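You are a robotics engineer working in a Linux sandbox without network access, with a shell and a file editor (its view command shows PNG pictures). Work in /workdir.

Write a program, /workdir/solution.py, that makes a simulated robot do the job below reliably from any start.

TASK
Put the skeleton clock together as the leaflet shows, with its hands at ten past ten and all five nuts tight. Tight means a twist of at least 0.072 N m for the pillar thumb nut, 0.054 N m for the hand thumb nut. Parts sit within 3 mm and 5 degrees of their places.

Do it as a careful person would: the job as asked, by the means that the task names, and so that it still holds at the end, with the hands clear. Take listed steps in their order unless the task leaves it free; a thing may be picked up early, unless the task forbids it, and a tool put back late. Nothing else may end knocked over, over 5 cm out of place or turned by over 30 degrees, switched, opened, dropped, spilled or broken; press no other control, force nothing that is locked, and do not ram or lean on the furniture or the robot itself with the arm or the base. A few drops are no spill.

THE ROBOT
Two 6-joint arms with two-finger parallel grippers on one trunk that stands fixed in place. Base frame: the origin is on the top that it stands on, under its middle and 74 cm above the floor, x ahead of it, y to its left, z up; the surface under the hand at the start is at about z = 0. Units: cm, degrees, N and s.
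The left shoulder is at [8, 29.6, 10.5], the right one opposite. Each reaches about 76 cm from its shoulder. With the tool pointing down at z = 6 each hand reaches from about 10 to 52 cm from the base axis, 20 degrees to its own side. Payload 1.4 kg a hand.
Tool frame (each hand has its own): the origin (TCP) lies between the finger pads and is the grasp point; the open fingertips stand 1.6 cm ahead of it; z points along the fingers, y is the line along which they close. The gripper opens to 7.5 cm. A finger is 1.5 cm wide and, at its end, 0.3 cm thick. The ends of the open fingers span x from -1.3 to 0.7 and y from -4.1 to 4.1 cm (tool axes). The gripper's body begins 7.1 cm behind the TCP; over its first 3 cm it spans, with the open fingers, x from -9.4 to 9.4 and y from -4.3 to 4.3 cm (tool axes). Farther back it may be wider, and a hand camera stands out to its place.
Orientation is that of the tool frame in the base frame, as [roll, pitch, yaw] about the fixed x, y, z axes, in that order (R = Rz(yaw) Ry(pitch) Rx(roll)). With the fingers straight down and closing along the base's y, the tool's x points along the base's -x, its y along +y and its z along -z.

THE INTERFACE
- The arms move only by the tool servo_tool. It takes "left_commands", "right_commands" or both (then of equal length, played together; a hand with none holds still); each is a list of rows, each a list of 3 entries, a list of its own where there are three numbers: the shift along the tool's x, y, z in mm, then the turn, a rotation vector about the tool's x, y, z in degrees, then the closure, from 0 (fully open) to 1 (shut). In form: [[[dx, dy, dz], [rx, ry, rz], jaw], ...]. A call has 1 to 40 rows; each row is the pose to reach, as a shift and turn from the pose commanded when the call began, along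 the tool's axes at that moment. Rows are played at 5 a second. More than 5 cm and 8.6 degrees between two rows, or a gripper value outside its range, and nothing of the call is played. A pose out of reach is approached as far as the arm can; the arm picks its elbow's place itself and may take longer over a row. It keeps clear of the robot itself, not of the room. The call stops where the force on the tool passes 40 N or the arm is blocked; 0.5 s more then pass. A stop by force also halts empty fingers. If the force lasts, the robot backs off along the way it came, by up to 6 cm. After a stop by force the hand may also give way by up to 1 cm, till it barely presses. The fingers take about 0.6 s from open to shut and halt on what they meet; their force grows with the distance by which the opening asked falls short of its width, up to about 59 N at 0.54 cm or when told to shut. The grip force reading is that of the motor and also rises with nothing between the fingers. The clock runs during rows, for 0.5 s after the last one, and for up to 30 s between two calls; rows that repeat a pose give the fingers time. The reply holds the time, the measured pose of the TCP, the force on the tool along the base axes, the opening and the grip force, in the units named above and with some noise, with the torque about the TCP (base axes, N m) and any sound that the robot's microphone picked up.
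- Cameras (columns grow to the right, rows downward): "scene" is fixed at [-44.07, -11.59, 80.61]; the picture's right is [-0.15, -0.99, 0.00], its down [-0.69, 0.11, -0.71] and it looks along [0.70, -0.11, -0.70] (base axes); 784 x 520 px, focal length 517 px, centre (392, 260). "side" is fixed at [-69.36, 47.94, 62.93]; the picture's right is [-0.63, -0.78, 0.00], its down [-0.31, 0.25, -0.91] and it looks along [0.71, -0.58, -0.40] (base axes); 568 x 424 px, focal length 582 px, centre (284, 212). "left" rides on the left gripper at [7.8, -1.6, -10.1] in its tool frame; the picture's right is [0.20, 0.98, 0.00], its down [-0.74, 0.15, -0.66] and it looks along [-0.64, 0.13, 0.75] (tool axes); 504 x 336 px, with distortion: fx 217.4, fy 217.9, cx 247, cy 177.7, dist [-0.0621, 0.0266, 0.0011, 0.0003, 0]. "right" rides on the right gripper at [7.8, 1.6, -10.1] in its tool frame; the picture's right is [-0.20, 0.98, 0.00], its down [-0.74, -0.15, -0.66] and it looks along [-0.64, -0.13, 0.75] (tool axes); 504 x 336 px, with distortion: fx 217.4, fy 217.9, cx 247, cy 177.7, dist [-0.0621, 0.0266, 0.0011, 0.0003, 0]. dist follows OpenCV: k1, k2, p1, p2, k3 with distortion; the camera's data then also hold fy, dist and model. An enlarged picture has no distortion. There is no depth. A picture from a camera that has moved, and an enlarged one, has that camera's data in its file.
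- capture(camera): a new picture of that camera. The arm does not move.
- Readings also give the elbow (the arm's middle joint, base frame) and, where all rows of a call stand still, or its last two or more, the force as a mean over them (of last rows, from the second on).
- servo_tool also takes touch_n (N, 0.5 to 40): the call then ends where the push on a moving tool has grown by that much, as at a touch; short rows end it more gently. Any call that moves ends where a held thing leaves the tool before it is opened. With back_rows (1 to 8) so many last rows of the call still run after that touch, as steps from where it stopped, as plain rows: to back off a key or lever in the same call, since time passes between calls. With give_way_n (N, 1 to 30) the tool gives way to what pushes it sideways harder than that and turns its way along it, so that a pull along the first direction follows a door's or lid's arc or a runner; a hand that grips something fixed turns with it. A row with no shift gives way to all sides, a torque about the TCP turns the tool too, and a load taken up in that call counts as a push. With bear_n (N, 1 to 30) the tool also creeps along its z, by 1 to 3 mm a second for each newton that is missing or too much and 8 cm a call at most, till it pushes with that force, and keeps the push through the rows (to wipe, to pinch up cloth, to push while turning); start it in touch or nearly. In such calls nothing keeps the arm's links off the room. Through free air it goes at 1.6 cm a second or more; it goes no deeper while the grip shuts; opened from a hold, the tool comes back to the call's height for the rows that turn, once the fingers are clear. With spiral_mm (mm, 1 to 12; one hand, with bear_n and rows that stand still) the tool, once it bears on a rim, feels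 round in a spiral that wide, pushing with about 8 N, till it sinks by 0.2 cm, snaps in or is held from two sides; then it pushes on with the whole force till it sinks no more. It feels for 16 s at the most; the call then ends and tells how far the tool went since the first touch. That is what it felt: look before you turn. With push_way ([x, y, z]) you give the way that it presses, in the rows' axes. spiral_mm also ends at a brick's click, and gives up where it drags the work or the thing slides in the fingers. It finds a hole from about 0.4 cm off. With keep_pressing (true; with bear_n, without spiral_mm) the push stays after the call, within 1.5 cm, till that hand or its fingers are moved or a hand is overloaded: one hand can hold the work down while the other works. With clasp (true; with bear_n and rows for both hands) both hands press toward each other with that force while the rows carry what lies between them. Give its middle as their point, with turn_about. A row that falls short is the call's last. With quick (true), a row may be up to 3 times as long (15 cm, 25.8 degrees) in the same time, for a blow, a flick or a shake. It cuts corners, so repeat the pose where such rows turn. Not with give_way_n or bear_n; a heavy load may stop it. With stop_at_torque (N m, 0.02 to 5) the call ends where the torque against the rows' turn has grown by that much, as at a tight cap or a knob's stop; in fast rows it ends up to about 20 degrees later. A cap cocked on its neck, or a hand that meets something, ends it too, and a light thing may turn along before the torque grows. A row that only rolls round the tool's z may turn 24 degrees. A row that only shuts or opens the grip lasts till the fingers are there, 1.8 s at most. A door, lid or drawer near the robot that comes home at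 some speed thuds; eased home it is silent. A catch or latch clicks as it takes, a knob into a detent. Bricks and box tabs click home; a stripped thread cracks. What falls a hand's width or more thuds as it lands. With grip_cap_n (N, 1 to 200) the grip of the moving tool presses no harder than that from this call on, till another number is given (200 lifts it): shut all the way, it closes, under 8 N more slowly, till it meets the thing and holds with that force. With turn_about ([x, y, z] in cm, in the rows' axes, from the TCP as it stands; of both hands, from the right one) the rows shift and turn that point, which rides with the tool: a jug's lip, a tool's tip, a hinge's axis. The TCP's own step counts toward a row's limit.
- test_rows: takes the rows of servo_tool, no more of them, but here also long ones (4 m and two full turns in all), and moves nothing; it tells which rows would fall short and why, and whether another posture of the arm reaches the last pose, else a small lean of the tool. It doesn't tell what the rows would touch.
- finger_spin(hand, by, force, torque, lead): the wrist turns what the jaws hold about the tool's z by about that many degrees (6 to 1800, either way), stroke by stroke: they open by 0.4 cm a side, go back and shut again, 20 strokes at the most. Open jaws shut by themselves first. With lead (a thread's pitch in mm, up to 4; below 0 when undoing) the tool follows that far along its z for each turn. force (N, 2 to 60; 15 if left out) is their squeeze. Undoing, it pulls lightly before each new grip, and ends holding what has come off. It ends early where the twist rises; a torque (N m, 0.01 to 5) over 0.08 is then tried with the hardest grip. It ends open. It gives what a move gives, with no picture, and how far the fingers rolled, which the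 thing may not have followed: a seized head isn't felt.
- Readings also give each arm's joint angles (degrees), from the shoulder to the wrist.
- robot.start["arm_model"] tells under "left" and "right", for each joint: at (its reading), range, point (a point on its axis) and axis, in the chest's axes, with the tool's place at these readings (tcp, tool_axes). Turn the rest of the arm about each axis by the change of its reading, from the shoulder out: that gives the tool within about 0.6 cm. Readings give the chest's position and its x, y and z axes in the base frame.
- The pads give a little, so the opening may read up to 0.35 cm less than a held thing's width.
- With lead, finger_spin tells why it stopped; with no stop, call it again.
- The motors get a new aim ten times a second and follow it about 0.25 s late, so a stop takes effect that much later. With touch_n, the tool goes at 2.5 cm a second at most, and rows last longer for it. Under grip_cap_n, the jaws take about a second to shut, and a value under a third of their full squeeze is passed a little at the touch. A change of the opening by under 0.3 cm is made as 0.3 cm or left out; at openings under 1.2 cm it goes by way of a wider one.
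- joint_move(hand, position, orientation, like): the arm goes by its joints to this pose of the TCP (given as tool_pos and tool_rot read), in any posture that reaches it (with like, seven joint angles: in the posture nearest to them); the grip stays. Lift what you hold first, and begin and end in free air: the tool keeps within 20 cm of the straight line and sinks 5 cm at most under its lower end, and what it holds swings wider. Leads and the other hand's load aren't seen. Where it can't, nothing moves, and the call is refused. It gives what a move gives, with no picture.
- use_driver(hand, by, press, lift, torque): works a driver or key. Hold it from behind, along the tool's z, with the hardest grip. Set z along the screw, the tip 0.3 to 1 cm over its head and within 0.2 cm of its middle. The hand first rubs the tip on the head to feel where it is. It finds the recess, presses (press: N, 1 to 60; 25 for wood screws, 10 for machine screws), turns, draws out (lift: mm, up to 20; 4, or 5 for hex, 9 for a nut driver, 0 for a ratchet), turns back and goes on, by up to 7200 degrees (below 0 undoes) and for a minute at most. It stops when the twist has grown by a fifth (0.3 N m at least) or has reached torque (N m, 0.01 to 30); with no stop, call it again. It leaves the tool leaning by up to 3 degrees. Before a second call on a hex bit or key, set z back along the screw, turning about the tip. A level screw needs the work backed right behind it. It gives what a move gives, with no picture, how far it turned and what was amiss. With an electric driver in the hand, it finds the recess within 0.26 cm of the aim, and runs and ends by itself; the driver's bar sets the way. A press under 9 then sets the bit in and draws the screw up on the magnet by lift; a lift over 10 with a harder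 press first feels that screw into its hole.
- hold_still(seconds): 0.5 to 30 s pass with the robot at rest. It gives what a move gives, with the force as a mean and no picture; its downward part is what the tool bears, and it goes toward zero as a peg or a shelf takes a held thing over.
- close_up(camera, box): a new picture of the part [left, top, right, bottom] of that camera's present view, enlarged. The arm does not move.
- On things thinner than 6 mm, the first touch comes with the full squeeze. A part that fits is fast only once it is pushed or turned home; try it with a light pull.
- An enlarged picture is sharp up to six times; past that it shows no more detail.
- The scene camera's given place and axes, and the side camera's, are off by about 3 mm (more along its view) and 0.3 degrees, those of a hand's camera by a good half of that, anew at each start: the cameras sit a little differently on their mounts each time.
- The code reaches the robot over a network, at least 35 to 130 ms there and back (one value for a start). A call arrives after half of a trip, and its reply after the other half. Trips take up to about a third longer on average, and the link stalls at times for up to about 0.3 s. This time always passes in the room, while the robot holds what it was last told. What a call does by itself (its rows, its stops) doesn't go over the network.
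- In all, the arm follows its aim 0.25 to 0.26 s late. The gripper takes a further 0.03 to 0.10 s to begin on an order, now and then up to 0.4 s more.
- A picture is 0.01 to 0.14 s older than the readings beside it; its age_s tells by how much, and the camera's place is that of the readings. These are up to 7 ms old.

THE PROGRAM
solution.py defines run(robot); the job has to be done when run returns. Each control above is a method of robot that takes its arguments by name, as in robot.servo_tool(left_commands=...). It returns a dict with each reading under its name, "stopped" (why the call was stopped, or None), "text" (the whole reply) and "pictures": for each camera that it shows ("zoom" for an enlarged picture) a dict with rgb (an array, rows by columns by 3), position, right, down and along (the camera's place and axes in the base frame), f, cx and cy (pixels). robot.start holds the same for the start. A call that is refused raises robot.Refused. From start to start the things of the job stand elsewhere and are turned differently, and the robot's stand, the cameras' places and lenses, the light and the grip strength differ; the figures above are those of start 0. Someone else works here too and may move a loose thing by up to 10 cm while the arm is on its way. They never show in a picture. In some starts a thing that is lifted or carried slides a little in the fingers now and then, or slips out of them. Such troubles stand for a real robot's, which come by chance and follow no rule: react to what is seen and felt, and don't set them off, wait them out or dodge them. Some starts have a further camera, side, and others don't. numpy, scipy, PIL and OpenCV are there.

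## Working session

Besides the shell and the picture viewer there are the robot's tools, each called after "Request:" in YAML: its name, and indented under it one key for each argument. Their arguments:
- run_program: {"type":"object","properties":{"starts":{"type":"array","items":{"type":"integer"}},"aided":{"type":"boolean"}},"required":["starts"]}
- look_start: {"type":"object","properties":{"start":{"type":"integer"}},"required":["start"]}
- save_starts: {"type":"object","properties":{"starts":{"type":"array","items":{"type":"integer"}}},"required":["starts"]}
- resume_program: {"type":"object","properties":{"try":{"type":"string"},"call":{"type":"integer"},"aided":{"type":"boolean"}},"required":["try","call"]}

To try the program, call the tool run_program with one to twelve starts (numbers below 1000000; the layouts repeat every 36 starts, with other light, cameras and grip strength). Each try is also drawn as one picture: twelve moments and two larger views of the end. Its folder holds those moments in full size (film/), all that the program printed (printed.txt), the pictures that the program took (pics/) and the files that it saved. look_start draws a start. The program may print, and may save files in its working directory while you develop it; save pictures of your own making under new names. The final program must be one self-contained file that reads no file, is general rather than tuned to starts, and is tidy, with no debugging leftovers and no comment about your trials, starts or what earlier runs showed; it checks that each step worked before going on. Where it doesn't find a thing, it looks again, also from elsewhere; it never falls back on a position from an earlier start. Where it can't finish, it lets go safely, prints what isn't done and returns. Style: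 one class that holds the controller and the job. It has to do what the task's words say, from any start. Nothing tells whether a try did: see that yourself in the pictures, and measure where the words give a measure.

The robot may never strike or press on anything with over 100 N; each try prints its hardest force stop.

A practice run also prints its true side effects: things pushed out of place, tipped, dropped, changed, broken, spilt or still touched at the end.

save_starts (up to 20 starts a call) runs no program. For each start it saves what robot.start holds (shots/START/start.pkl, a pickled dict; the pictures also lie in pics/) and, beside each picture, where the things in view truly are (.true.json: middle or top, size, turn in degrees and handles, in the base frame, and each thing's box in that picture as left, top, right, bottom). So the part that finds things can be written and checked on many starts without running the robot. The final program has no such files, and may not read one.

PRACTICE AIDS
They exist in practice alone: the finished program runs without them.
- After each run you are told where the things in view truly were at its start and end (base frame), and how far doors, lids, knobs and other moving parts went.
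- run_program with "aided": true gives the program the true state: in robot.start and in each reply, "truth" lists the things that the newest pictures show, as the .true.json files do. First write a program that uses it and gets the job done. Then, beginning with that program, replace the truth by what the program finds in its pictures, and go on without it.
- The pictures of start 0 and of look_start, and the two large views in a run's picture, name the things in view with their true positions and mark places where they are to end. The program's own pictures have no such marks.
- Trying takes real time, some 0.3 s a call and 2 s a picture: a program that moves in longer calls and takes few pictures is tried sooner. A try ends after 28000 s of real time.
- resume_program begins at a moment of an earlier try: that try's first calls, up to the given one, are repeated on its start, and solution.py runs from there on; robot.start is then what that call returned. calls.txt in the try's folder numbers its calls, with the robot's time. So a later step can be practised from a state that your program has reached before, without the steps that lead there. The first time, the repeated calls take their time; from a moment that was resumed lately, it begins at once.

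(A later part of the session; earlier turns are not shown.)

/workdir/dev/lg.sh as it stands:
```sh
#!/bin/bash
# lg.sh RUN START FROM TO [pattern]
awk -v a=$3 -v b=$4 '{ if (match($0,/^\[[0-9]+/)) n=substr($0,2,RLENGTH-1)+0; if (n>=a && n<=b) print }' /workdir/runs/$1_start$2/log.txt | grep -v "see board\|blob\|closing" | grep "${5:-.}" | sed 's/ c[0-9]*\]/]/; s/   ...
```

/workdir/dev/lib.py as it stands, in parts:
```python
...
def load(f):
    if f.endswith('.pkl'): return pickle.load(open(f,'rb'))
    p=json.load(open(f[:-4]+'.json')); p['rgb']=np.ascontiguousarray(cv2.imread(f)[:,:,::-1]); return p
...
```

Request:
run_program:
  starts: [52]

```text
start 52: the program ran to its end; ended at 71 s after 34 calls; force stops 0; side effects: none; picture: runs/043_start52/film.png
truly, at the start (base frame, cm): clock backboard middle [39.0, 2.5, 6.3], turned -86.0 degrees; mainspring barrel middle [21.3, 26.4, 2.1], turned -119.0 degrees; large clock wheel middle [28.2, 48.4, 1.8], turned 0.0 degrees; copper clock wheel middle [22.3, 1.6, 1.9], turned -17.0 degrees; escape wheel middle [43.1, 28.9, 3.2], turned 107.0 degrees; clock anchor middle [12.2, 0.0, 2.2], turned -93.0 degrees; clock front plate middle [31.1, -17.8, 1.2], turned -82.0 degrees; cannon pinion middle [56.8, 25.0, 1.4], turned 19.0 degrees; minute wheel middle [32.2, 16.1, 1.7], turned -91.0 degrees; hour wheel middle [47.8, 16.6, 1.1], turned -109.0 degrees; clock dial middle [29.3, -34.0, 1.3], turned -105.0 degrees; hour hand middle [54.8, -41.8, 0.4], turned 116.0 degrees; minute hand middle [31.9, -45.6, 0.4], turned 83.0 degrees; pillar thumb nut middle [42.7, -17.8, 0.5], turned -130.0 degrees; pillar thumb nut middle [43.5, -13.3, 0.5], turned 32.0 degrees; pillar thumb nut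 middle [39.5, -27.6, 0.5], turned 161.0 degrees
truly, at the end (base frame, cm): clock backboard middle [39.0, 2.5, 6.3], turned -86.0 degrees; mainspring barrel middle [21.3, 26.4, 2.1], turned -119.0 degrees; large clock wheel middle [28.2, 48.4, 1.8], turned 0.0 degrees; copper clock wheel middle [22.3, 1.6, 1.9], turned -17.0 degrees; escape wheel middle [43.1, 28.9, 3.2], turned 107.0 degrees; clock anchor middle [12.2, 0.0, 2.2], turned -93.0 degrees; clock front plate middle [31.1, -17.8, 1.2], turned -82.0 degrees; cannon pinion middle [56.8, 25.0, 1.4], turned 19.0 degrees; minute wheel middle [32.2, 16.1, 1.7], turned -91.0 degrees; hour wheel middle [47.8, 16.6, 1.1], turned -109.0 degrees; clock dial middle [29.3, -34.0, 1.3], turned -105.0 degrees; hour hand middle [54.8, -41.8, 0.4], turned 116.0 degrees; minute hand middle [31.9, -45.6, 0.4], turned 83.0 degrees; pillar thumb nut middle [42.7, -17.8, 0.5], turned -130.0 degrees; pillar thumb nut middle [43.5, -13.3, 0.5], turned 32.0 degrees; pillar thumb nut middle [39.5, -27.6, 0.5], turned 161.0 degrees
, -0.5] 
[ 30.  30. -53. -11.   0.   0.] [-0.22 -0.3  -0.02 -0.58  0.6   0.43] [29.8, 29.7, 0.0, 37.1, 78.4, 89.4, -0.4] 
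[ 30.  30. -53.  -8.   0.   0.] [-0.2  -0.21  0.74 -1.13  0.61  0.34] [29.8, 29.8, 0.0, 37.7, 80.9, 89.4, -0.4] 
[ 30.  30. -53.  -6.   0.   0.] [-0.18 -0.24 -0.04 -1.81  0.5   0.33] [29.8, 29.7, 0.0, 37.0, 82.2, 89.4, -0.4] 
[ 30.  30. -53.  -4.   0.   0.] [-0.21 -0.15  0.68 -3.72  0.61  0.36] [29.8, 29.8, 0.0, 37.9, 82.1, 89.4, -0.3] 
[ 30.  25. -43. -25.  12.  87.] [-0.15  1.25 -0.07  1.07 -0.78 -0.84] [29.8, 26.2, 0.0, 47.0, 66.0, 78.7, -86.2] 
[ 30.  25. -43. -14.  12.  87.] [-0.16  1.28 -0.09 -0.88 -0.46 -0.77] [29.9, 26.2, 0.0, 47.1, 75.0, 78.5, -86.2] 
[ 30.  25. -43. -11.  12.  87.] [-0.16  1.22  0.09 -0.7  -0.45 -0.46] [29.8, 26.1, 0.0, 47.3, 78.2, 78.5, -86.5] 
[ 30.  25. -43.  -8.  12.  87.] [-0.08  1.21 -0.   -1.15 -0.43 -0.43] [29.9, 26.1, 0.0, 47.2, 80.7, 78.4, -86.5] 
[ 30.  25. -43.  -6.  12.  87.] [-0.07  1.17  0.12 -0.78 -0.4  -0.44] [29.9, 26.0, 0.0, 47.4, 83.1, 78.4, -86.5] 
[ 30.  25. -43.  -4.  12.  87.] [-0.08  1.1   0.16 -2.78 -0.35 -0.56] [29.9, 26.1, 0.0, 47.2, 83.2, 78.3, -86.5] 
[ 30.   5. -10. -25.  12.  70.] [ 0.06  0.99 -0.34  0.54 -0.56  0.6 ] [30.0, 6.0, 0.0, 79.7, 65.5, 78.5, -70.6] 
[ 30.   5. -10. -14.  12.  70.] [-0.04  0.88 -0.17 -0.89 -0.21  0.32] [30.0, 5.9, 0.0, 79.8, 75.1, 78.2, -70.3] 
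[ 30.   5. -10. -11.  12.  70.] [ 0.03  0.91 -0.21 -0.73 -0.16  0.24] [30.0, 5.9, 0.0, 79.8, 78.3, 78.1, -70.3] 
[ 30.   5. -10.  -8.  12.  70.] [ 0.17  0.91 -0.19 -0.95 -0.16  0.16] [30.1, 5.9, 0.0, 79.8, 81.1, 78.1, -70.2] 
[ 30.   5. -10.  -6.  12.  70.] [ 0.05  0.85 -0.16 -0.83 -0.02  0.2 ] [30.1, 5.9, 0.0, 79.8, 83.2, 78.0, -70.2] 
[ 30.   5. -10.  -4.  12.  70.] [ 0.07  0.92 -0.29 -0.44  0.    0.15] [30.0, 5.9, 0.0, 79.8, 85.5, 78.0, -70.2] 
[ 30.   5. -10. -25.   0.   0.] [-0.09  0.97 -0.39  0.73  0.78  0.87] [29.9, 5.9, 0.0, 79.7, 65.6, 89.2, -0.9] 
[ 30.   5. -10. -14.   0.   0.] [-0.01  1.05 -0.46 -0.89  0.67  0.48] [30.0, 5.9, 0.0, 79.7, 75.0, 89.4, -0.5] 
[ 30.   5. -10. -11.   0.   0.] [-0.    0.97 -0.38 -0.69  0.44  0.48] [30.0, 5.9, 0.0, 79.7, 78.3, 89.5, -0.5] 
[ 30.   5. -10.  -8.   0.   0.] [-0.06  0.93 -0.14 -0.58  0.6   0.45] [30.0, 5.9, 0.0, 79.9, 81.4, 89.4, -0.4] 
[ 30.   5. -10.  -6.   0.   0.] [ 0.04  0.9  -0.15 -0.84  0.57  0.35] [30.0, 5.9, 0.0, 79.9, 83.2, 89.4, -0.4] 
[ 30.   5. -10.  -4.   0.   0.] [ 0.06  0.99 -0.27 -0.52  0.45  0.34] [30.0, 5.9, 0.0, 79.9, 85.4, 89.5, -0.4] 
done
```

```bash
cd /workdir; head -14 runs/043_start52/printed.txt; cat > tmp/g2.py <<'E'
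import pickle,glob,numpy as np
R=[]
for f in glob.glob('runs/04[0-2]_*/o/*.pkl'):
    d=pickle.load(open(f,'rb'))
    for r in d['reads']: R.append(np.degrees(r))
R=np.unique(np.round(R,2),axis=0); print(len(R)); np.set_printoptions(precision=1,suppress=True,linewidth=200)
for a in range(-80,90,5):
    m=(R[:,2]>=a)&(R[:,2]<a+5)
    if m.any(): print(a,m.sum(),np.sort(R[m,3])[::-1][:12])
print(R.min(0),R.max(0))
E
python3 tmp/g2.py
```

```text
[  0.6 -10.  -10.  -30.    0.    0. ] [ 0.44  0.81 -0.62  0.9  -0.   -0.61] [1.0, -9.3, 0.0, 79.6, 60.8, 89.9, 0.6] 
[ 30. -10. -10. -30.   0.   0.] [-0.28  0.68 -0.34  0.56 -0.27 -0.67] [29.7, -9.4, 0.0, 79.7, 60.5, 90.2, 0.6] 
[ 30.  30. -53. -25.  12.  70.] [-0.33 -1.12  0.55 -0.97 -0.99 -0.92] [29.7, 28.9, 0.0, 37.6, 64.0, 79.0, -69.0] 
[ 30.  30. -53. -14.  12.  70.] [-0.28 -1.03  0.42 -0.76 -0.51 -0.62] [29.7, 29.0, 0.0, 37.3, 75.3, 78.5, -69.4] 
[ 30.  30. -53. -11.  12.  70.] [-0.27 -0.72  0.33 -0.86 -0.4  -0.6 ] [29.7, 29.1, 0.0, 37.7, 77.9, 78.5, -69.4] 
[ 30.  30. -53.  -8.  12.  70.] [-0.24 -0.52  0.01 -0.6  -0.36 -0.59] [29.8, 29.2, 0.0, 37.6, 81.0, 78.4, -69.4] 
[ 30.  30. -53.  -6.  12.  70.] [-0.22 -0.86  0.74 -2.37 -0.38 -0.48] [29.8, 29.2, 0.0, 37.6, 81.8, 78.4, -69.6] 
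[ 30.  30. -53.  -4.  12.  70.] [-0.18 -0.45  0.25 -3.8  -0.36 -0.45] [29.8, 29.3, 0.0, 37.7, 81.9, 78.3, -69.6] 
[ 30.  30. -53. -25.   0.   0.] [-0.33 -0.46 -0.55  1.72  0.9   0.83] [29.7, 29.3, 0.0, 37.0, 66.4, 89.2, -0.8] 
[ 30.  30. -53. -14.   0.   0.] [-0.24 -0.26 -0.09 -0.94  0.8   0.5 ] [29.8, 29.7, 0.0, 37.1, 74.9, 89.2, -0.5] 
[ 30.  30. -53. -11.   0.   0.] [-0.22 -0.3  -0.02 -0.58  0.6   0.43] [29.8, 29.7, 0.0, 37.1, 78.4, 89.4, -0.4] 
[ 30.  30. -53.  -8.   0.   0.] [-0.2  -0.21  0.74 -1.13  0.61  0.34] [29.8, 29.8, 0.0, 37.7, 80.9, 89.4, -0.4] 
[ 30.  30. -53.  -6.   0.   0.] [-0.18 -0.24 -0.04 -1.81  0.5   0.33] [29.8, 29.7, 0.0, 37.0, 82.2, 89.4, -0.4] 
[ 30.  30. -53.  -4.   0.   0.] [-0.21 -0.15  0.68 -3.72  0.61  0.36] [29.8, 29.8, 0.0, 37.9, 82.1, 89.4, -0.3] 
19610
-75 4 [ -7.9  -7.9 -26.7 -53.8]
-70 20 [ -2.6  -4.8  -8.6  -8.6 -14.3 -14.3 -17.  -17.1 -17.2 -17.3 -17.3 -17.3]
-65 150 [ -6.1 -10.6 -10.8 -11.3 -11.7 -11.8 -11.8 -11.9 -11.9 -11.9 -11.9 -11.9]
-60 49 [-2.  -3.6 -5.7 -5.7 -6.  -6.1 -6.2 -7.3 -7.9 -8.  -8.6 -8.9]
-55 117 [-4.5 -5.  -5.  -5.1 -6.4 -6.5 -7.6 -8.9 -8.9 -9.  -9.3 -9.7]
-50 584 [-2.4 -3.3 -4.2 -5.6 -6.  -6.1 -6.5 -6.7 -7.2 -7.6 -8.1 -9.8]
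-45 345 [-3.1 -4.  -4.  -4.1 -4.1 -5.8 -6.2 -6.6 -7.4 -7.5 -7.5 -7.5]
-40 219 [-3.3 -3.6 -4.3 -4.3 -5.1 -5.6 -5.9 -6.6 -6.6 -6.6 -6.6 -6.7]
-35 291 [-2.5 -2.8 -3.1 -3.3 -3.5 -4.4 -4.4 -4.5 -4.5 -4.5 -4.5 -4.5]
-30 487 [-3.2 -3.7 -4.5 -4.9 -4.9 -5.  -5.  -5.  -5.  -5.1 -5.1 -5.1]
-25 562 [-2.2 -2.3 -2.4 -2.6 -2.7 -3.  -3.  -3.4 -4.1 -4.3 -4.3 -4.9]
-20 719 [-2.8 -3.  -3.1 -3.1 -3.2 -3.5 -3.5 -4.4 -4.6 -5.6 -5.8 -5.8]
-15 539 [-2.7 -2.7 -5.1 -5.9 -5.9 -5.9 -6.  -6.  -6.  -6.  -6.1 -6.2]
-10 653 [-2.9 -3.  -3.4 -3.4 -3.6 -3.8 -4.8 -5.2 -5.9 -6.4 -6.4 -6.4]
-5 846 [-3.  -3.1 -5.  -5.2 -5.8 -6.6 -6.7 -6.7 -6.7 -6.7 -7.1 -7.2]
0 3428 [-4.  -4.3 -4.3 -5.2 -6.2 -6.2 -6.2 -7.2 -7.5 -7.5 -7.6 -7.6]
5 4295 [-2.9 -3.2 -3.2 -3.7 -4.4 -4.5 -4.8 -4.9 -5.  -5.2 -5.4 -5.5]
10 1240 [-3.3 -3.3 -3.6 -3.6 -4.  -4.2 -5.1 -5.1 -5.2 -6.2 -6.3 -6.3]
15 1085 [-2.8 -2.8 -5.5 -6.  -6.3 -6.4 -6.5 -6.5 -6.5 -6.8 -6.8 -6.8]
20 1058 [-3.4 -4.6 -5.7 -6.5 -6.8 -6.8 -6.9 -6.9 -7.  -7.  -7.  -7. ]
25 1013 [-3.1 -5.9 -6.3 -6.3 -6.3 -6.4 -7.  -7.2 -7.2 -7.5 -7.5 -7.5]
30 773 [-2.8 -3.1 -3.5 -3.6 -4.  -5.1 -5.1 -5.7 -6.7 -7.4 -7.9 -8.3]
35 505 [ -3.3  -3.5  -4.8  -5.   -6.8  -6.9  -8.1  -8.1  -8.4  -8.5  -9.6 -10.4]
40 259 [ -3.2  -7.4  -7.8  -8.   -8.9  -9.   -9.5  -9.8 -10.1 -10.4 -10.5 -11.6]
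45 210 [ -3.8 -12.4 -13.6 -13.7 -15.6 -16.1 -16.3 -18.3 -19.6 -19.9 -19.9 -20.4]
50 73 [-13.3 -14.7 -15.7 -17.2 -19.6 -20.2 -21.  -21.6 -21.7 -22.5 -22.8 -22.8]
55 54 [-20.3 -21.9 -22.5 -23.4 -26.2 -26.4 -27.6 -28.  -29.6 -29.6 -29.8 -30.4]
60 27 [-31.7 -33.8 -34.5 -35.4 -37.1 -39.3 -40.1 -51.  -53.2 -53.5 -53.5 -55.8]
65 5 [-68.4 -77.8 -79.  -81.6 -97.5]
[-130.8  -48.   -71.2 -113.4  -48.1 -111.9] [138.3  71.2  68.9  -2.   39.5 116.3]
```

```bash
cd /workdir; cat src/70_plan.py; cat tmp/f3.py; cat dev/off.py
```

```text
    # ------------------------------------------------------------ choosing grasps

    def holds(self, part, tipped):
        """Tool poses in the part's frame, by kind of hold and yaw, with a cost for each and the pitch of each kind."""
        sides = [-4.6, 4.6] if part.solid is DIAL else [0.0]
        pitch, side, deep = (a.reshape(-1, 1) for a in np.meshgrid(PITCHES, sides, [1, 0] if tipped else [1]))
        tools = pinch(np.maximum(part.low + 0.15, 0.37 * (pitch > 0.85)), pitch, part.yaws, side, deep)
        return tools, ((pitch - 0.25) / 0.6) ** 2 - deep + np.where(self.leeroom(part, tools, 0.5) > 0, 1, np.inf), pitch

    def tilts(self, part, pitch):
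        """How a part in a steep hold leans as it is stood on the table: no more than lets it right itself."""
        foot = np.linalg.norm(part.solid.corners[part.solid.corners[:, 2] < 0.1, :2], axis=1).max()
        most = 0.78 * np.arctan2(min(foot, 0.9), part.low + 0.7)
        tilt = np.clip(pitch - np.clip(pitch, -0.62, 0.77), -most, most)
        return pose(np.multiply.outer(foot * np.abs(np.sin(tilt)), UP), rz(part.yaws) @ ry(tilt) @ rz(-part.yaws))

    def leeroom(self, part, tools, extra):
        """The gap between the part and the gripper, opened by that much more, at these tool poses in the part's frame."""
        balls = gripper_balls(part.width + extra, (0, 0))
        room = part.solid.distance(carry(tools, balls[:, :3]).reshape(-1, 3)).reshape(*tools.shape[:-2], -1) - balls[:, 3]
        return room.min(-1)

    def rate(self, arm, tools, rises, widths, skip=None):
        """A cost for coming down to each tool pose past these heights; without `skip`, by reach alone."""
        joints = arm.solve(np.stack([shifted(tools, UP * rise) for rise in rises]))
        slack, low = arm.slack(joints).min(0), np.nan_to_num(joints[0])
        cost = (low[..., 4] / 0.9) ** 2 + (low[..., 5] / 1.6) ** 2 + np.maximum(-low[..., 2] - 0.5, 0) * 2 + 2 / np.maximum(slack, 1)
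        for other, tried in self.shunned:
            cost += 4 * (other is arm) * (np.abs(low - tried).max(-1) < 0.22)
        good = slack > 1.0
        for width in widths if skip is not None else ():
            centres, radii = arm.balls(joints[0, good], width)
            cost[good] += 3 * np.maximum(1.2 - (centres[..., 2] - radii)[:, radii > 1].min(1), 0) / len(widths)
            good[good] = (centres[..., 2] - 1.25 * radii).min(1) > -0.1
            if good.any():
                room = self.clearance(arm, joints[:, good].reshape(-1, 6), width, -0.9, skip + self.arms).reshape(len(rises), -1).min(0)
                tight = np.maximum(1 - self.keep_out(arm, joints[:, good].reshape(-1, 6), width), 0).reshape(len(rises), -1).max(0)
                cost[good] += (0.5 / np.maximum(room, 0.1) + 2.5 * tight ** 2) / len(widths)
                good[good] = room > 0.15
        return np.where(good, cost, np.inf)

    def snugness(self, part, up, tools):
        """A cost for how near the open gripper passes the part on its way down to these holds; `up` is in the part's frame."""
        room = np.min([self.leeroom(part, shifted(tools, rise * up), extra)
                       for rise, extra in ((0.45, 2.0), (0.45, 1.2), (1.2, 2.0), (2.2, 2.0))], 0)
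        return np.where(room > 0.1, 7 * np.maximum(0.45 - room, 0), np.inf)

    def rate_picks(self, part, tools, asks=150):
        """For each arm, a cost for taking the part with these holds.

        After a failed try, the robot is asked about so many of the holds that come near its own body.
        """
        sunk, opening = self.sunk(carry(part.at, part.solid.corners)), part.width + 2.0
        at, snug = shifted(part.at, UP * np.clip(sunk, -0.4 * (sunk > -1), 0.8)), self.snugness(part, part.at[2, :3], tools)
        costs = [self.rate(arm, at @ tools, [0, 1.5, 3], [opening], [part]) + snug for arm in self.arms]
        for arm, cost in zip(self.arms, costs):
            if part.balks and np.linalg.norm(arm.tool[:3, 3] - at[:3, 3]) < 22:
                for rank, index in enumerate(sorted(map(tuple, np.argwhere(np.isfinite(cost))), key=cost.item)):
                    tool = at @ tools[index]
                    if self.keep_out(arm, arm.solve(tool[None]), opening) < 2.2:
                        cost[index] += self.objection(arm, tool, opening) if rank < asks else 30
        return costs

    def plan(self, part):
        """The next move for the part, if there is one: arm, hold, and its pose at the seat or where to regrasp it."""
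        start, part.width = part.at, part.girth
        tools, cost, pitch = self.holds(part, lean(start) > 40)
        steep = np.select([np.abs(pitch - 0.04) > 0.67, np.abs(pitch - 0.15) > 0.45], [np.inf, 8.0])
        tilts = self.tilts(part, pitch * (lean(start) > 40))
        seat = self.board.at @ part.seat
        rises = [0.1, *np.linspace(1.0, part.gates[0] + 1.6, 4)]
        picks = [pick + cost + (tools[..., :3, 1] @ start[2, :3] / 0.2) ** 2 for pick in self.rate_picks(part, tools)]
        seats = [self.rate(arm, seat @ tools, rises, [part.width + 0.9, part.width], [part]) + cost + steep for arm in self.arms]

        def join(first, second):
            """Costs by turn of the part between two places, with the best kind of hold and yaw for each."""
            totals = np.array([first + np.roll(second, -turn, 1) for turn in range(len(YAWS))]).reshape(len(YAWS), -1)
            return totals.min(1), totals.argmin(1)

        def move(arm, choices, turn, at):
            hold, tilt = (poses.reshape(-1, 4, 4)[choices[turn]] for poses in (tools, tilts))
            return arm, hold, at @ pose(axes=rz(YAWS[turn])) @ tilt

        def via(spot, skip):
            at, found = pose(spot), []
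            there = [self.rate(arm, at @ tilts @ tools, [0, 1.5, 3], [part.width + 2.0], skip) + cost for arm in self.arms]
            onward = np.min([join(put, again)[0] for put, again in zip(seats, there)], 0)
            onward = np.minimum(onward if part.keyed else onward.min(), 40 + np.linalg.norm(spot - seat[:3, 3]) / 2)
            for arm, pick, put in zip(self.arms, picks, there):
                totals, choices = join(pick, put)
                turn = (totals + onward).argmin()
                found.append(((totals + onward)[turn] + 2, move(arm, choices, turn, at)))
            return min(found, key=lambda o: o[0])

        options = []
        for arm, pick, put in zip(self.arms, picks, seats):
            totals, choices = join(pick, put)
            turn = 0 if part.keyed else totals.argmin()
            options.append((totals[turn], move(arm, choices, turn, seat)))
        if min(o[0] for o in options) > 9 and np.isfinite(picks).any():
            spots = sorted(self.free_spots(part), key=lambda spot: via(spot, None)[0])
            options += [via(spot, [part]) for spot in spots[:8]]
        total, chosen = min(options, key=lambda o: o[0])
        return chosen if np.isfinite(total) else None

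    def fetch(self, part):
        """A move that takes an awkwardly placed part by whatever can be pinched and leaves it where it is better to get at."""
        up, picks, options = part.at[2, :3], [], []
        for part.width, tools in any_pinches(part.solid, part.yaws):
            tools = tools[(tools[:, :3, 2] @ up < -0.3) & (self.leeroom(part, tools, 0.3) > 0.03)]
            if len(tools):
                cost = 6 * (1 + tools[:, :3, 2] @ up) + 2 * (abs(part.width - part.girth) > 0.3)
                cost += (tools[:, :3, 1] @ up / (0.25 if part.width > 0.5 else 1.0)) ** 2
                for arm, pick in zip(self.arms, self.rate_picks(part, tools, 25) + cost):
                    picks += [(pick[i], arm, tools[i], part.width) for i in np.flatnonzero(np.isfinite(pick))]
        part.width = part.girth
        lying = [axes for axes in [part.at[:3, :3], *part.solid.stances(False)] if 40 < lean(axes) < 105][:1] * (lean(part.at) > 40)
        for axes in [np.eye(3), *lying] * bool(picks):
            places = self.placements(part, axes)
            onward = self.prospects(part, places) + 30 * (np.linalg.norm(places[:, :3, 3] - part.at[:3, 3], axis=1) < 4)
            best = onward.argsort()[:150] if lean(axes) > 40 else slice(None)
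            for cost, arm, hold, width in sorted(picks, key=lambda pick: pick[0] + 30 * max(axes[2] @ pick[2][:3, 2] + 0.75, 0))[:16]:
                totals = cost + self.rate(arm, places[best] @ hold, [0, 3], [width + 1.0], [part]) + onward[best]
                options.append((totals.min(), width, (arm, hold, places[best][totals.argmin()])))
        total, part.width, chosen = min(options, key=lambda o: o[0], default=(np.inf, part.girth, None))
        return chosen if np.isfinite(total) else None

    def prospects(self, part, places):
        """A cost for going on with the part from each of these poses, which differ only in place and heading."""
        cost, up = 0.15 * np.linalg.norm(places[:, :3, 3] - self.board.at[:3, 3], axis=1), places[0, 2, :3]
        if lean(places[0]) < 40:
            return cost + 2 * (part.low > 1)
        tools, ease, _ = self.holds(part, True)
        ease = ease + self.snugness(part, up, tools)
        good = (np.abs(tools[..., :3, 1] @ up) < 0.14) & (tools[..., :3, 2] @ up < -0.6) & np.isfinite(ease)
        if not good.any():
            return cost + 60
        onward = [self.rate(arm, places[:, None] @ tools[good], [0, 3], [part.width + 2.0], [part]) + ease[good] for arm in self.arms]
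        return cost + 4 + np.min(onward, (0, 2), initial=60)

    def placements(self, part, axes):
        """Poses at free spots of the table in which the part is tipped as these axes say."""
        corners = part.solid.corners @ axes.T
        resting = pose(-axes @ part.solid.middle * [1, 1, 0] - UP * corners[:, 2].min(), axes)
        return np.array([pose(spot, rz(yaw)) @ resting for spot in self.free_spots(part) for yaw in YAWS])

    def place_for(self, arm):
        """The pose on the table in which the arm can best leave what it holds: upright, or else as it was found."""
        part = arm.held
        for axes in (np.eye(3), arm.origin[:3, :3]):
            places = self.placements(part, axes)
            cost = self.rate(arm, places @ inverse(arm.grasp), [0.2, 1.5, 3], [part.width + 1.0], [part])
            if np.isfinite(cost).any():
                return places[np.argmin(cost + 0.05 * np.linalg.norm(places[:, :3, 3] - part.at[:3, 3], axis=1))]
        return arm.origin

    def free_spots(self, part):
        """Places on the table with room for the part and the fingers."""
        grid = np.array([(x, y, 0.0) for x in np.arange(12, 58, 3.0) for y in np.arange(-51, 52, 3.0)])
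        grid = grid[np.linalg.norm(grid - self.board.at[:3, 3], axis=1) < 48]
        room = (grid @ self.walls[:, :3].T + self.walls[:, 3]).min(1, initial=99) - 8
        for body, at in self.bodies([part, *self.arms]):
            room = np.minimum(room, body.distance(carry(inverse(at), grid + UP * 0.5)))
        room = np.minimum(room, carry(inverse(self.leaflet.at), grid)[:, 1] + 62)
        room -= np.linalg.norm(part.solid.corners[:, :2], axis=1).max()
        spots = []
        for i in np.argsort(-np.minimum(room, 5) + 0.01 * np.linalg.norm(grid - self.board.at[:3, 3], axis=1)):
            if room[i] > 1.5 and all(np.linalg.norm(grid[i] - spot) > 5 for spot in spots):
                spots.append(grid[i])
        return spots or [part.at[:3, 3] * [1, 1, 0]]
exec(open('/workdir/tmp/f1.py').read().split("if __name__=='__main__':\n  for s,st")[0])
for s,st,k in [((4,386,3),(20,238,2),(23,682,11)),((25,622,4),(17,203,1),(22,421,4))][int(sys.argv[1])]:
    c=last('041',s,st); p=c.parts[k]; print(s,p.name,p.at[:3,3],lean(p.at))
    if s in(17,22): m=c.fetch(p); print(m and (m[0].name,m[2][:3,3],p.width)); continue
    chain(c,p)
if sys.argv[1]=='1':
    c=last('041',2,290); ims=[]
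    for n in (297,310,328,329):
        view,d=blob(f'runs/041_start2/b/{n:04d}.pkl'); t0=time.time()
        for sc,so,at,_ in c.recognise(view,view.project(d['points']),[ANCHOR],False): print(n,sc,at[:3,3],lean(at),time.time()-t0); ims.append(draw(view,[(so,at)],k=1))
    sheet(ims,'/workdir/tmp/a.png',6,260,['']*len(ims))
exec(open('/workdir/tmp/v1.py').read().split("if __name__")[0])
_h=open('/workdir/dev/harness.py').read().replace("LOG = open('log.txt', 'w') if os.path.basename(os.getcwd()) != 'workdir' else None","LOG=None"); exec(_h)
def state(f):
    d=pickle.load(open(f,'rb')); return Dev.resume(type('R',(),dict(start=d['start'])),f)
allth=pickle.load(open('/workdir/tmp/allth.pkl','rb'))
SOL={p.name:p.solid for p in kit()}
def blob(f):
    v,d=obs(f); v.hidden=[(Balls(*b) if isinstance(b,tuple) else Solid(*b),at) for b,at in d['hidden']]; return v,d
def blobsheet(fs,cols=5,w=300):
    ims=[];L=[]
    for f in fs:
        v,d=blob(f); im=draw(v,[(SOL[d['name']],d['at'])] if d['name'] else [],k=1)
        ims.append(im); L.append(f"{f[-8:-4]} {d['name']} {d['found']:.2f}")
    sheet(ims,'/workdir/tmp/a.png',cols,w,L)
```

```bash
cd /workdir; L=runs/042_start65/log.txt; awk '/span/{p=1} p' $L | grep "span\|stroke\|TROUBLE\|see board\|!!\|plan" | sed 's/ c[0-9]*\]/]/; s/  */ /g; s/\(see board 0\...\)[0-9]*/\1/' | awk '{ if ($0 ~ /see board/) { match($0,/\[[^\[]*\]$/); s=substr($0,RSTART+1,RLENGTH-2); n=split(s,a," "); if (a[6]*a[6]>0.2 || a[1]*a[1]+a[2]*a[2]>0.06) print } else print }' | cut -c1-150 | sed -n '12,150p'
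```

```text
[752 t1289] stroke 0.01 1 False 0.0 165.15 0.2 [0.02, 0.02, -0.02] [0.3, -0.6, 0.6] 1.4 [0.2 0.12 0.05]
[758 t1305] stroke 0.0 1 True 0.0 38.89 1.53 [0.02, 0.04, 0.15] [-1.0, 2.1, 0.2] 1.4 [ 0.04 -0.09 -0.11]
 !! 764 servo_tool stopped in row 3 (left hand): the torque grew by the amount asked; the commanded pose is now the measured one | time: 1311.6 left j
[765 t1312] stroke -0.02 2 False 0.0 0.4 0.34 [0.1, 0.09, 0.07] [-0.2, 1.1, 0.5] 1.43 [-0.2 -0.11 -0.14]
[770 t1317] plan pillar nut 2 1.6 right True [19.66 -5.82 7.39] 16.0 [ 16.12 26.2 7.18 -48.18 0.23 -1.09] [ 60.33 -3.1 24.33 -36.79 1.89 2.15]
[800 t1361] span right [ 0. 265. 25.]
[802 t1363] see board 0.73 [ 0.11 -0.23 -0.07 -0.31 0.05 -0.29]
[812 t1393] stroke 0.48 0 False -0.44 239.24 1.28 [0.03, 0.0, 0.06] [0.4, 2.0, -1.0] 1.43 [ 0.27 0.02 -0.18]
[815 t1402] see board 0.33 [ 0.5 0.12 0.16 0.13 -0.15 0.57]
[816 t1402] see board 0.56 [ 0.37 0.29 -0.02 -0.07 0.18 4.73]
 !! 819 servo_tool stopped in row 6 (right hand): the held thing left the tool; the commanded pose is now the measured one | time: 1406.3 right joints
[820 t1407] stroke 0.41 0 False -0.44 28.55 0.12 [0.01, -0.03, 0.01] [-0.2, 0.1, 0.5] 0.0 [-1.41 -0.07 -0.04]
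[827 t1424] stroke 0.45 0 False -0.44 239.35 0.96 [-0.06, 0.06, 0.01] [0.9, 1.8, 1.0] 1.4 [ 0.3 -0.05 -0.7 ]
[828 t1425] TROUBLE no room to turn the pillar nut 2
[832 t1431] span right [ 0. 260. 20.]
[834 t1436] see board 0.70 [-0.27 -0.04 -0.02 -0.22 0.11 0.19]
 !! 843 servo_tool stopped in row 14 (right hand): the torque grew by the amount asked; the commanded pose is now the measured one | time: 1455.6 righ
[844 t1456] stroke 0.33 1 False -0.39 67.67 0.52 [0.04, -0.03, 0.01] [-0.5, 0.0, 0.1] 1.4 [-0.01 0.05 -0.09]
[851 t1470] stroke 0.32 1 True -0.55 40.17 0.78 [0.03, -0.07, 0.04] [-2.1, -2.3, 4.1] 1.51 [ 0.1 0.03 -0.65]
[858 t1487] stroke 0.32 0 False -0.55 239.0 1.48 [-0.03, -0.08, 0.03] [0.3, 1.9, 0.4] 1.4 [ 0.29 0.02 -0.7 ]
[865 t1510] stroke 0.25 0 False -0.55 239.27 1.15 [0.01, -0.04, 0.03] [-0.3, 1.6, 1.0] 1.4 [ 0.28 0. -0.64]
[873 t1533] stroke 0.22 0 False -0.7 239.28 1.28 [-0.09, -0.01, 0.02] [0.1, 1.4, 0.8] 1.4 [ 0.19 -0.02 -0.67]
[880 t1557] stroke 0.17 0 False -0.7 239.06 1.32 [0.07, -0.02, 0.06] [0.6, 1.0, -0.2] 1.4 [ 0.23 0.01 -0.61]
[887 t1579] stroke 0.1 0 False -0.7 239.42 1.06 [-0.09, 0.02, 0.03] [1.0, -0.1, 1.6] 1.4 [ 0.23 -0.01 -0.69]
[894 t1602] stroke 0.05 0 False -0.7 239.11 1.38 [-0.01, -0.06, 0.03] [0.3, 1.5, 1.2] 1.4 [ 0.28 0.01 -0.64]
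[897 t1611] see board 0.18 [ 0.32 -1.03 -0.43 -1.13 0.14 -1.12]
[898 t1611] see board 0.46 [ 0.53 1.2 0.03 -0.07 0.18 9.23]
[900 t1613] stroke -0.02 0 False -0.7 9.39 0.27 [0.0, -0.03, 0.02] [-0.8, -0.9, -1.4] 0.0 [-1.45 -0.1 -0.74]
[901 t1614] TROUBLE the pillar nut 2 does not get tight
[905 t1620] span right [ 0. 250. 10.]
 !! 916 servo_tool stopped in row 10 (right hand): the torque grew by the amount asked; the commanded pose is now the measured one | time: 1643.4 righ
[917 t1644] stroke -0.0 1 False -0.7 48.09 0.3 [-0.01, -0.04, 0.05] [-0.1, -1.3, 0.3] 1.46 [ 0.07 0.01 -0.38]
[923 t1657] stroke 0.02 1 True -0.7 40.0 0.57 [0.02, 0.0, 0.04] [-2.8, -2.0, 3.3] 1.4 [-0.03 -0.01 -0.68]
 !! 930 servo_tool stopped in row 34 (right hand): the torque grew by the amount asked; the commanded pose is now the measured one | time: 1675.1 righ
[931 t1676] stroke -0.03 2 False -0.7 186.31 0.23 [-0.07, -0.01, 0.01] [0.3, 0.0, 0.4] 1.4 [ 0.09 0.05 -0.73]
[936 t1686] plan pillar nut 3 1.6 right True [30.04 -1.39 7.4 ] 16.0 [ 23.47 37.6 -10.39 -41.99 2.48 6.28] [ 49.81 18.09 0.75 -33.84 4.38 11.31]
[949 t1710] see board 0.69 [-0.21 0.18 0.04 0.06 -0.06 0.19]
[966 t1727] span right [ 0. 600. 365.]
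[968 t1730] see board 0.75 [ 0.14 -0.24 -0.02 -0.2 -0.08 -0.36]
[971 t1738] see board 0.76 [ 0.23 -0.14 0.08 -0.1 -0.27 0.04]
[978 t1757] stroke 0.43 0 False 0.07 234.32 0.77 [0.02, -0.03, 0.08] [0.7, 2.4, 0.6] 1.4 [ 0.17 -0.1 0.03]
[985 t1781] stroke 0.35 0 False 0.07 234.16 0.84 [0.04, 0.09, 0.04] [2.4, 2.5, 1.4] 1.4 [ 0.24 -0.1 -0.01]
[992 t1806] stroke 0.31 0 False 0.07 234.03 1.14 [0.06, -0.08, 0.07] [0.9, 2.5, -0.2] 1.4 [ 0.19 -0.1 -0.07]
[999 t1830] stroke 0.24 0 False 0.07 234.25 0.92 [-0.03, -0.05, 0.04] [2.0, 1.6, 1.5] 1.4 [ 0.07 -0.07 -0.02]
[1006 t1853] stroke 0.19 0 False 0.07 234.04 1.09 [-0.02, -0.03, 0.04] [2.3, 0.7, 0.9] 1.4 [ 0.15 -0.08 -0.02]
[1013 t1879] stroke 0.16 0 False 0.07 234.32 0.74 [-0.03, 0.01, 0.02] [1.7, 3.0, 0.0] 1.4 [ 0.11 -0.08 0.08]
[1020 t1904] stroke 0.1 0 False 0.07 234.16 0.95 [0.01, -0.08, 0.06] [2.2, 2.5, 0.9] 1.4 [ 0.13 -0.07 0.08]
[1027 t1927] stroke 0.02 0 False 0.07 234.37 0.73 [-0.04, 0.01, 0.02] [1.7, 3.2, 0.2] 1.4 [ 0.07 -0.08 0.05]
[1035 t1952] stroke -0.0 0 False -0.07 233.99 1.06 [-0.06, -0.03, 0.06] [1.4, 2.6, 2.7] 1.4 [ 0.18 -0.09 -0.13]
 !! 1041 servo_tool stopped in row 25 (right hand): the torque grew by the amount asked; the commanded pose is now the measured one | time: 1971.3 rig
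[1042 t1972] stroke -0.06 1 False -0.07 138.7 -0.02 [0.0, 0.0, 0.01] [-0.1, -0.2, -0.6] 1.4 [ 0.08 0.11 -0.11]
 !! 1048 servo_tool stopped in row 10 (right hand): the torque grew by the amount asked; the commanded pose is now the measured one | time: 1983.1 rig
[1049 t1984] stroke -0.09 2 True -0.07 12.05 0.25 [0.03, -0.02, 0.03] [0.7, -0.3, -0.2] 1.4 [-0.05 -0.05 0.07]
[1054 t1989] plan pillar nut 4 1.6 right True [27.11 8.25 7.4 ] 16.0 [ 21.86 26.62 6.55 -47.94 -1.23 -6.51] [ 61.02 32.93 -20.93 -27.55 1.5 0.9 ]
[1070 t2017] see board 0.66 [-0.16 0.19 0.01 -0.01 -0.1 -0.07]
[1081 t2026] span right [ 6. 600. 385.]
[1090 t2050] stroke 0.43 0 False 0.34 214.26 0.99 [0.01, -0.04, 0.03] [2.1, 3.3, 2.4] 1.4 [ 0.19 -0.09 -0.19]
[1096 t2072] stroke 0.41 0 False 0.34 214.45 0.79 [0.03, -0.06, 0.01] [1.7, 5.5, 0.7] 1.4 [ 0.14 -0.09 0.09]
[1102 t2095] stroke 0.36 0 False 0.34 214.51 0.85 [-0.03, -0.04, 0.06] [3.4, 3.9, 1.6] 1.4 [ 0.01 -0.08 0.08]
[1108 t2115] stroke 0.31 0 False 0.34 214.65 0.62 [0.02, -0.03, 0.02] [1.9, 3.1, 0.0] 1.4 [ 0.11 -0.12 0.14]
[1114 t2138] stroke 0.28 0 False 0.34 214.37 0.84 [0.04, -0.08, 0.06] [2.4, 4.1, 0.2] 1.4 [ 0.15 -0.07 0.04]
[1120 t2160] stroke 0.2 0 False 0.34 214.57 0.73 [0.01, -0.09, 0.05] [2.8, 3.4, 0.5] 1.4 [ 0.08 -0.1 0.11]
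[1126 t2183] stroke 0.18 0 False 0.34 214.52 0.76 [0.02, -0.09, 0.07] [2.5, 3.8, 0.9] 1.4 [ 0.12 -0.07 0.09]
[1132 t2205] stroke 0.1 0 False 0.34 214.58 0.86 [0.04, -0.11, 0.08] [2.1, 4.2, 1.2] 1.4 [-0.01 -0.09 0.12]
[1139 t2229] stroke 0.04 0 False 0.09 214.55 0.73 [0.02, -0.08, 0.06] [2.3, 2.9, 0.7] 1.4 [ 0.12 -0.08 -0.03]
 !! 1145 servo_tool stopped in row 29 (right hand): the torque grew by the amount asked; the commanded pose is now the measured one | time: 2249.0 rig
[1146 t2250] stroke 0.04 1 False 0.09 164.92 0.06 [0.01, -0.02, 0.0] [-0.2, 0.0, 0.6] 1.4 [ 0.02 -0.06 0.17]
 !! 1152 servo_tool stopped in row 21 (right hand): the torque grew by the amount asked; the commanded pose is now the measured one | time: 2264.5 rig
[1153 t2265] stroke -0.04 2 True 0.09 37.02 -0.06 [0.04, 0.01, 0.03] [-1.0, 0.5, 0.8] 1.4 [-0.12 -0.05 0.04]
[1158 t2271] plan minute wheel 1.2 left True [23.77 -0.01 8.32] 24.0 [-36.83 -12.33 50.78 -56.9 -15.42 -35.13] [-55.04 8.01 10.97 -35.14 -18.67 -44.7 
[1223 t2371] TROUBLE the minute wheel does not go onto its pin
[1234 t2390] plan minute wheel 1.2 left True [23.79 -0.1 8.32] 16.0 [-77.43 8.09 28.87 -52.87 -0.49 3.26] [-58.35 12.48 4.87 -30.89 -9.02 -28.05]
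[1248 t2414] TROUBLE the fingers do not get to the minute wheel
 !! 1253 test_rows None | every row is in reach
 !! 1254 test_rows None | every row is in reach
 !! 1255 test_rows None | every row is in reach
 !! 1256 test_rows None | every row is in reach
 !! 1257 test_rows None | every row is in reach
 !! 1258 test_rows None | every row is in reach
 !! 1259 test_rows None | every row is in reach
 !! 1260 test_rows None | every row is in reach
 !! 1261 test_rows None | every row is in reach
 !! 1262 test_rows None | every row is in reach
 !! 1263 test_rows None | every row is in reach
 !! 1264 test_rows None | every row is in reach
 !! 1265 test_rows None | every row is in reach
 !! 1266 test_rows None | every row is in reach
 !! 1267 test_rows None | every row is in reach
 !! 1268 test_rows None | every row is in reach
 !! 1269 test_rows None | every row is in reach
 !! 1270 test_rows None | every row is in reach
 !! 1271 test_rows None | every row is in reach
 !! 1272 test_rows None | every row is in reach
 !! 1273 test_rows None | every row is in reach
 !! 1274 test_rows None | every row is in reach
 !! 1275 test_rows None | every row is in reach
 !! 1276 test_rows None | every row is in reach
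 !! 1277 test_rows None | every row is in reach
 !! 1278 test_rows None | every row is in reach
 !! 1279 test_rows None | every row is in reach
 !! 1280 test_rows None | left hand would fall short: row 8, 9, 10, 11, 12, 13, 14, 15, 16, 17, 18, 19 (row 8: the arm would meet the robot's body; sh
 !! 1281 test_rows None | every row is in reach
 !! 1282 test_rows None | every row is in reach
 !! 1283 test_rows None | left hand would fall short: row 11, 12, 13, 14, 15, 16, 17, 18, 19 (row 11: the arm would meet the other arm; short by 0.1 c
 !! 1284 test_rows None | every row is in reach
 !! 1285 test_rows None | left hand would fall short: row 6, 7, 8, 9, 10, 11, 12, 13, 14, 15, 16, 17, 18, 19 (row 6: the arm would meet the robot's bo
 !! 1286 test_rows None | every row is in reach
 !! 1287 test_rows None | every row is in reach
 !! 1288 test_rows None | every row is in reach
 !! 1289 test_rows None | every row is in reach
 !! 1290 test_rows None | every row is in reach
 !! 1291 test_rows None | left hand would fall short: row 7, 8, 9, 10, 11, 12, 13, 14, 15, 16, 17, 18, 19 (row 7: the arm would meet the robot's body;
 !! 1292 test_rows None | left hand would fall short: row 15, 18 (row 15: the arm would meet the robot's body; short by 0.6 cm and 0.0 degrees; no cle
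 !! 1293 test_rows None | every row is in reach
 !! 1294 test_rows None | left hand would fall short: row 15 (row 15: the arm would meet the robot's body; short by 0.3 cm and 0.0 degrees; no clear p
 !! 1295 test_rows None | every row is in reach
 !! 1296 test_rows None | left hand would fall short: row 18, 19 (row 18: the arm would meet the robot's body; short by 0.3 cm and 0.0 degrees; no cle
 !! 1297 test_rows None | left hand would fall short: row 14, 15, 16, 18, 19 (row 14: the arm would meet the robot's body; short by 0.5 cm and 0.0 deg
[1297 t2420] plan minute wheel 1.2 left True [23.79 -0.1 8.32] 16.0 [-77.46 8.13 28.95 -52.67 -4.73 -11.62] [-58.35 12.48 4.87 -30.89 -9.02 -28.05]
[1311 t2449] TROUBLE the fingers do not get to the minute wheel
 !! 1316 test_rows None | every row is in reach
 !! 1317 test_rows None | every row is in reach
 !! 1318 test_rows None | every row is in reach
 !! 1319 test_rows None | every row is in reach
 !! 1320 test_rows None | every row is in reach
 !! 1321 test_rows None | every row is in reach
 !! 1322 test_rows None | every row is in reach
 !! 1323 test_rows None | every row is in reach
 !! 1324 test_rows None | every row is in reach
 !! 1325 test_rows None | left hand would fall short: row 11, 12, 13, 14, 15, 16, 17, 18, 19 (row 11: the arm would meet the other arm; short by 0.1 c
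 !! 1326 test_rows None | every row is in reach
 !! 1327 test_rows None | every row is in reach
 !! 1328 test_rows None | left hand would fall short: row 7, 8, 9, 10, 11, 12, 13, 14, 15, 16, 17, 18, 19 (row 7: the arm would meet the robot's body;
 !! 1329 test_rows None | every row is in reach
 !! 1330 test_rows None | every row is in reach
[1330 t2455] plan minute wheel 1.34 left False [36. 6. 0.] 7.5 [-76.5 15.57 19.62 -42.28 0.78 16.64] [-38.75 30.8 -0.75 -36.6 -1.8 -5.86]
[1345 t2486] TROUBLE the fingers do not get to the minute wheel
 !! 1350 test_rows None | every row is in reach
 !! 1351 test_rows None | every row is in reach
```

```bash
cd /workdir; W=140 dev/lg.sh 042 65 1158 1345 | grep -v "test_rows\|see held" | head -90
```

```text
[1158 t2271] KEEP 1158
[1158 t2271] plan minute wheel 1.2 left True [23.77 -0.01 8.32] 24.0 [-36.83 -12.33 50.78 -56.9 -15.42 -35.13] [-55.04 8.01 10.97 -35.14 -18
[1162 t2287] see minute wheel [0.57 0.47] [ 0.05 -0.17 0.32 -0.68 0.14 0. ]
[1164 t2292] see minute wheel [0.63 0.56] [ 0.03 0.07 -0.03 -0.22 0.19 0.09]
[1164 t2292] miss [ 0.12 1.38 -1.95]
[1166 t2296] see minute wheel [0.6 0.56] [-0.03 0.01 -0.01 -0.02 0.3 0.03]
[1166 t2296] miss [ 0.08 0.84 -1.06]
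[1168 t2299] see minute wheel [0.61 0.56] [ 0.03 0.01 0.01 -0.07 0.25 0.07]
[1168 t2299] miss [ 0.37 0.34 -0.87]
[1170 t2303] see minute wheel [0.61 0.57] [-0.02 -0.01 0. 0.03 0.25 0.01]
[1170 t2303] miss [ 0.26 0.27 -0.77]
[1172 t2306] see minute wheel [0.6 0.57] [-0.02 0.04 0.02 -0. 0.28 0.08]
[1172 t2306] miss [ 0.16 0.26 -0.83]
[1174 t2309] see minute wheel [0.6 0.57] [ 0.03 -0.02 -0.02 -0.02 0.22 0.01]
[1174 t2309] miss [ 0.27 0.19 -0.03]
[1175 t2310] width 1.01 31.0
[1180 t2317] off [ 2.2 0.44 6.17 -0.93 -3.56 1.23] [-2.3, 1.0, -2.1]
[1183 t2321] off [ 1.14 0.56 2.72 -0.26 -0.03 0.33] [2.2, -2.1, 1.2]
[1186 t2325] off [ 0.26 0.15 2.5 0.11 -1.38 0.02] [0.7, 0.1, 0.5]
[1189 t2329] off [ 0.51 0.08 2.16 0.19 -1.09 -0.21] [0.4, -0.1, 1.3]
[1192 t2332] off [ 0.46 0.07 2. -0.07 -1.11 -0.08] [0.5, 1.0, 0.9]
[1195 t2336] off [ 0.46 0.07 2.18 0.09 -0.97 -0.11] [0.8, 0.4, 1.4]
[1198 t2340] off [ 0.6 0.02 2.31 0.09 -1.5 0.14] [0.8, 0.4, 0.6]
[1201 t2344] off [ 0.4 0.04 2.02 -0.03 -0.96 -0.32] [0.8, -0.1, 0.7]
[1204 t2348] off [ 0.56 0.08 2.18 0.14 -1.51 -0.04] [0.7, 1.3, 0.9]
[1207 t2351] off [ 0.42 0.01 2.07 -0.09 -1. -0. ] [-0.1, 0.6, 1.1]
[1210 t2355] off [ 0.38 -0.04 1.96 0.01 -0.66 -0.33] [0.6, 0.3, 1.4]
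[1213 t2359] off [ 0.55 -0. 2.04 0. -0.92 -0.14] [-0.1, -0.2, 0.8]
[1216 t2362] off [ 0.49 -0.02 2.11 0.42 -1.24 -0.17] [-0.5, 1.2, 1.2]
[1219 t2366] off [ 0.09 0.02 1.68 -0.14 -0.42 0.01] [-0.4, 0.0, -0.6]
[1222 t2369] off [0.36 0.08 1.22 0.97 0.51 0.19] [-0.5, -0.8, 3.0]
[1223 t2371] missed the pin 1
[1223 t2371] TROUBLE the minute wheel does not go onto its pin
[1229 t2384] set down [ 0.48 -0.58 -0.05]
[1232 t2387] see minute wheel [0.58 0.52] [ 0.21 -0.15 0.18 -0.14 -0.16 0.05]
[1234 t2390] plan minute wheel 1.2 left True [23.79 -0.1 8.32] 16.0 [-77.43 8.09 28.87 -52.87 -0.49 3.26] [-58.35 12.48 4.87 -30.89 -9.02 -2
[1236 t2393] see minute wheel [0.57 0.55] [-0.1 0.01 -0.05 -0.04 -0.2 -0.12]
[1238 t2397] see minute wheel [0.59 0.54] [-0.03 -0.01 -0.02 0.07 -0.31 -0.08]
[1238 t2397] miss [-0.4 0.45 -2.2 ]
[1240 t2401] see minute wheel [0.61 0.55] [-0.02 -0.01 -0.02 0.08 -0.26 -0.07]
[1240 t2401] miss [-0.34 0.74 -1.56]
[1242 t2404] see minute wheel [0.61 0.55] [-0.01 0. 0.01 0.07 -0.22 -0.05]
[1242 t2404] miss [-0.09 0.6 -1.41]
[1244 t2408] see minute wheel [0.61 0.55] [-0.01 -0.01 0.01 0.06 -0.18 -0.05]
[1244 t2408] miss [-0.19 0.73 -1.31]
[1246 t2412] see minute wheel [0.61 0.56] [ 0.01 -0.03 -0. 0.06 -0.27 -0.05]
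[1246 t2412] miss [-0.22 0.9 -1.46]
[1248 t2414] see minute wheel [0.62 0.54] [-0.02 0.05 0.01 0.13 -0.2 -0.06]
[1248 t2414] miss [-0.07 0.74 0.07]
[1248 t2414] TROUBLE the fingers do not get to the minute wheel
[1297 t2420] plan minute wheel 1.2 left True [23.79 -0.1 8.32] 16.0 [-77.46 8.13 28.95 -52.67 -4.73 -11.62] [-58.35 12.48 4.87 -30.89 -9.02 
[1299 t2428] see minute wheel [0.6 0.59] [ 0.18 -0.01 0.05 -0.26 0.06 0.19]
[1301 t2432] see minute wheel [0.6 0.57] [-0.13 -0.01 -0.06 -0.07 0.03 -0.14]
[1301 t2432] miss [-0.3 0.82 -2.12]
[1303 t2435] see minute wheel [0.62 0.57] [ 0.01 0.01 -0.01 -0.1 -0.03 0. ]
[1303 t2435] miss [-0.11 0.74 -1.46]
[1305 t2439] see minute wheel [0.62 0.57] [-0.02 -0.01 0.01 -0.09 -0.01 -0.02]
[1305 t2439] miss [-0.01 0.65 -1.44]
[1307 t2443] see minute wheel [0.61 0.56] [ 0.04 -0.02 -0. -0.13 -0.04 0.03]
[1307 t2443] miss [-0.17 0.77 -1.19]
[1309 t2446] see minute wheel [0.62 0.56] [-0.03 0.01 -0.03 -0.08 -0.02 -0.03]
[1309 t2446] miss [-0.3 0.73 -1.44]
[1311 t2449] see minute wheel [0.61 0.56] [ 0.01 0.02 0. -0.03 -0.05 0. ]
[1311 t2449] miss [-0.22 0.98 -0.06]
[1311 t2449] TROUBLE the fingers do not get to the minute wheel
[1330 t2455] plan minute wheel 1.34 left False [36. 6. 0.] 7.5 [-76.5 15.57 19.62 -42.28 0.78 16.64] [-38.75 30.8 -0.75 -36.6 -1.8 -5.86]
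[1333 t2464] see minute wheel [0.59 0.55] [ 0.14 0.07 0.02 -0.08 -0.18 0.1 ]
[1335 t2468] see minute wheel [0.6 0.55] [-0.18 -0.05 0.02 -0.2 -0.16 -0.21]
[1335 t2468] miss [-0.42 0.66 -2.18]
[1337 t2472] see minute wheel [0.6 0.54] [-0. -0.02 -0.04 -0.12 -0.12 -0.02]
[1337 t2472] miss [-0.29 0.85 -1.38]
[1339 t2476] see minute wheel [0.6 0.55] [-0. 0.01 0. -0.2 -0.18 -0.04]
[1339 t2476] miss [-0.11 0.85 -1.49]
[1341 t2479] see minute wheel [0.6 0.55] [ 0. -0.01 0.01 -0.11 -0.16 -0.03]
[1341 t2479] miss [-0.13 0.81 -1.43]
[1343 t2483] see minute wheel [0.6 0.54] [-0.01 0. 0.01 -0.17 -0.12 -0.03]
[1343 t2483] miss [-0.18 0.82 -1.37]
[1345 t2486] see minute wheel [0.6 0.54] [ 0.01 -0.01 -0.01 -0.12 -0.12 -0.01]
[1345 t2486] miss [-0.17 0.82 0.01]
[1345 t2486] TROUBLE the fingers do not get to the minute wheel
```

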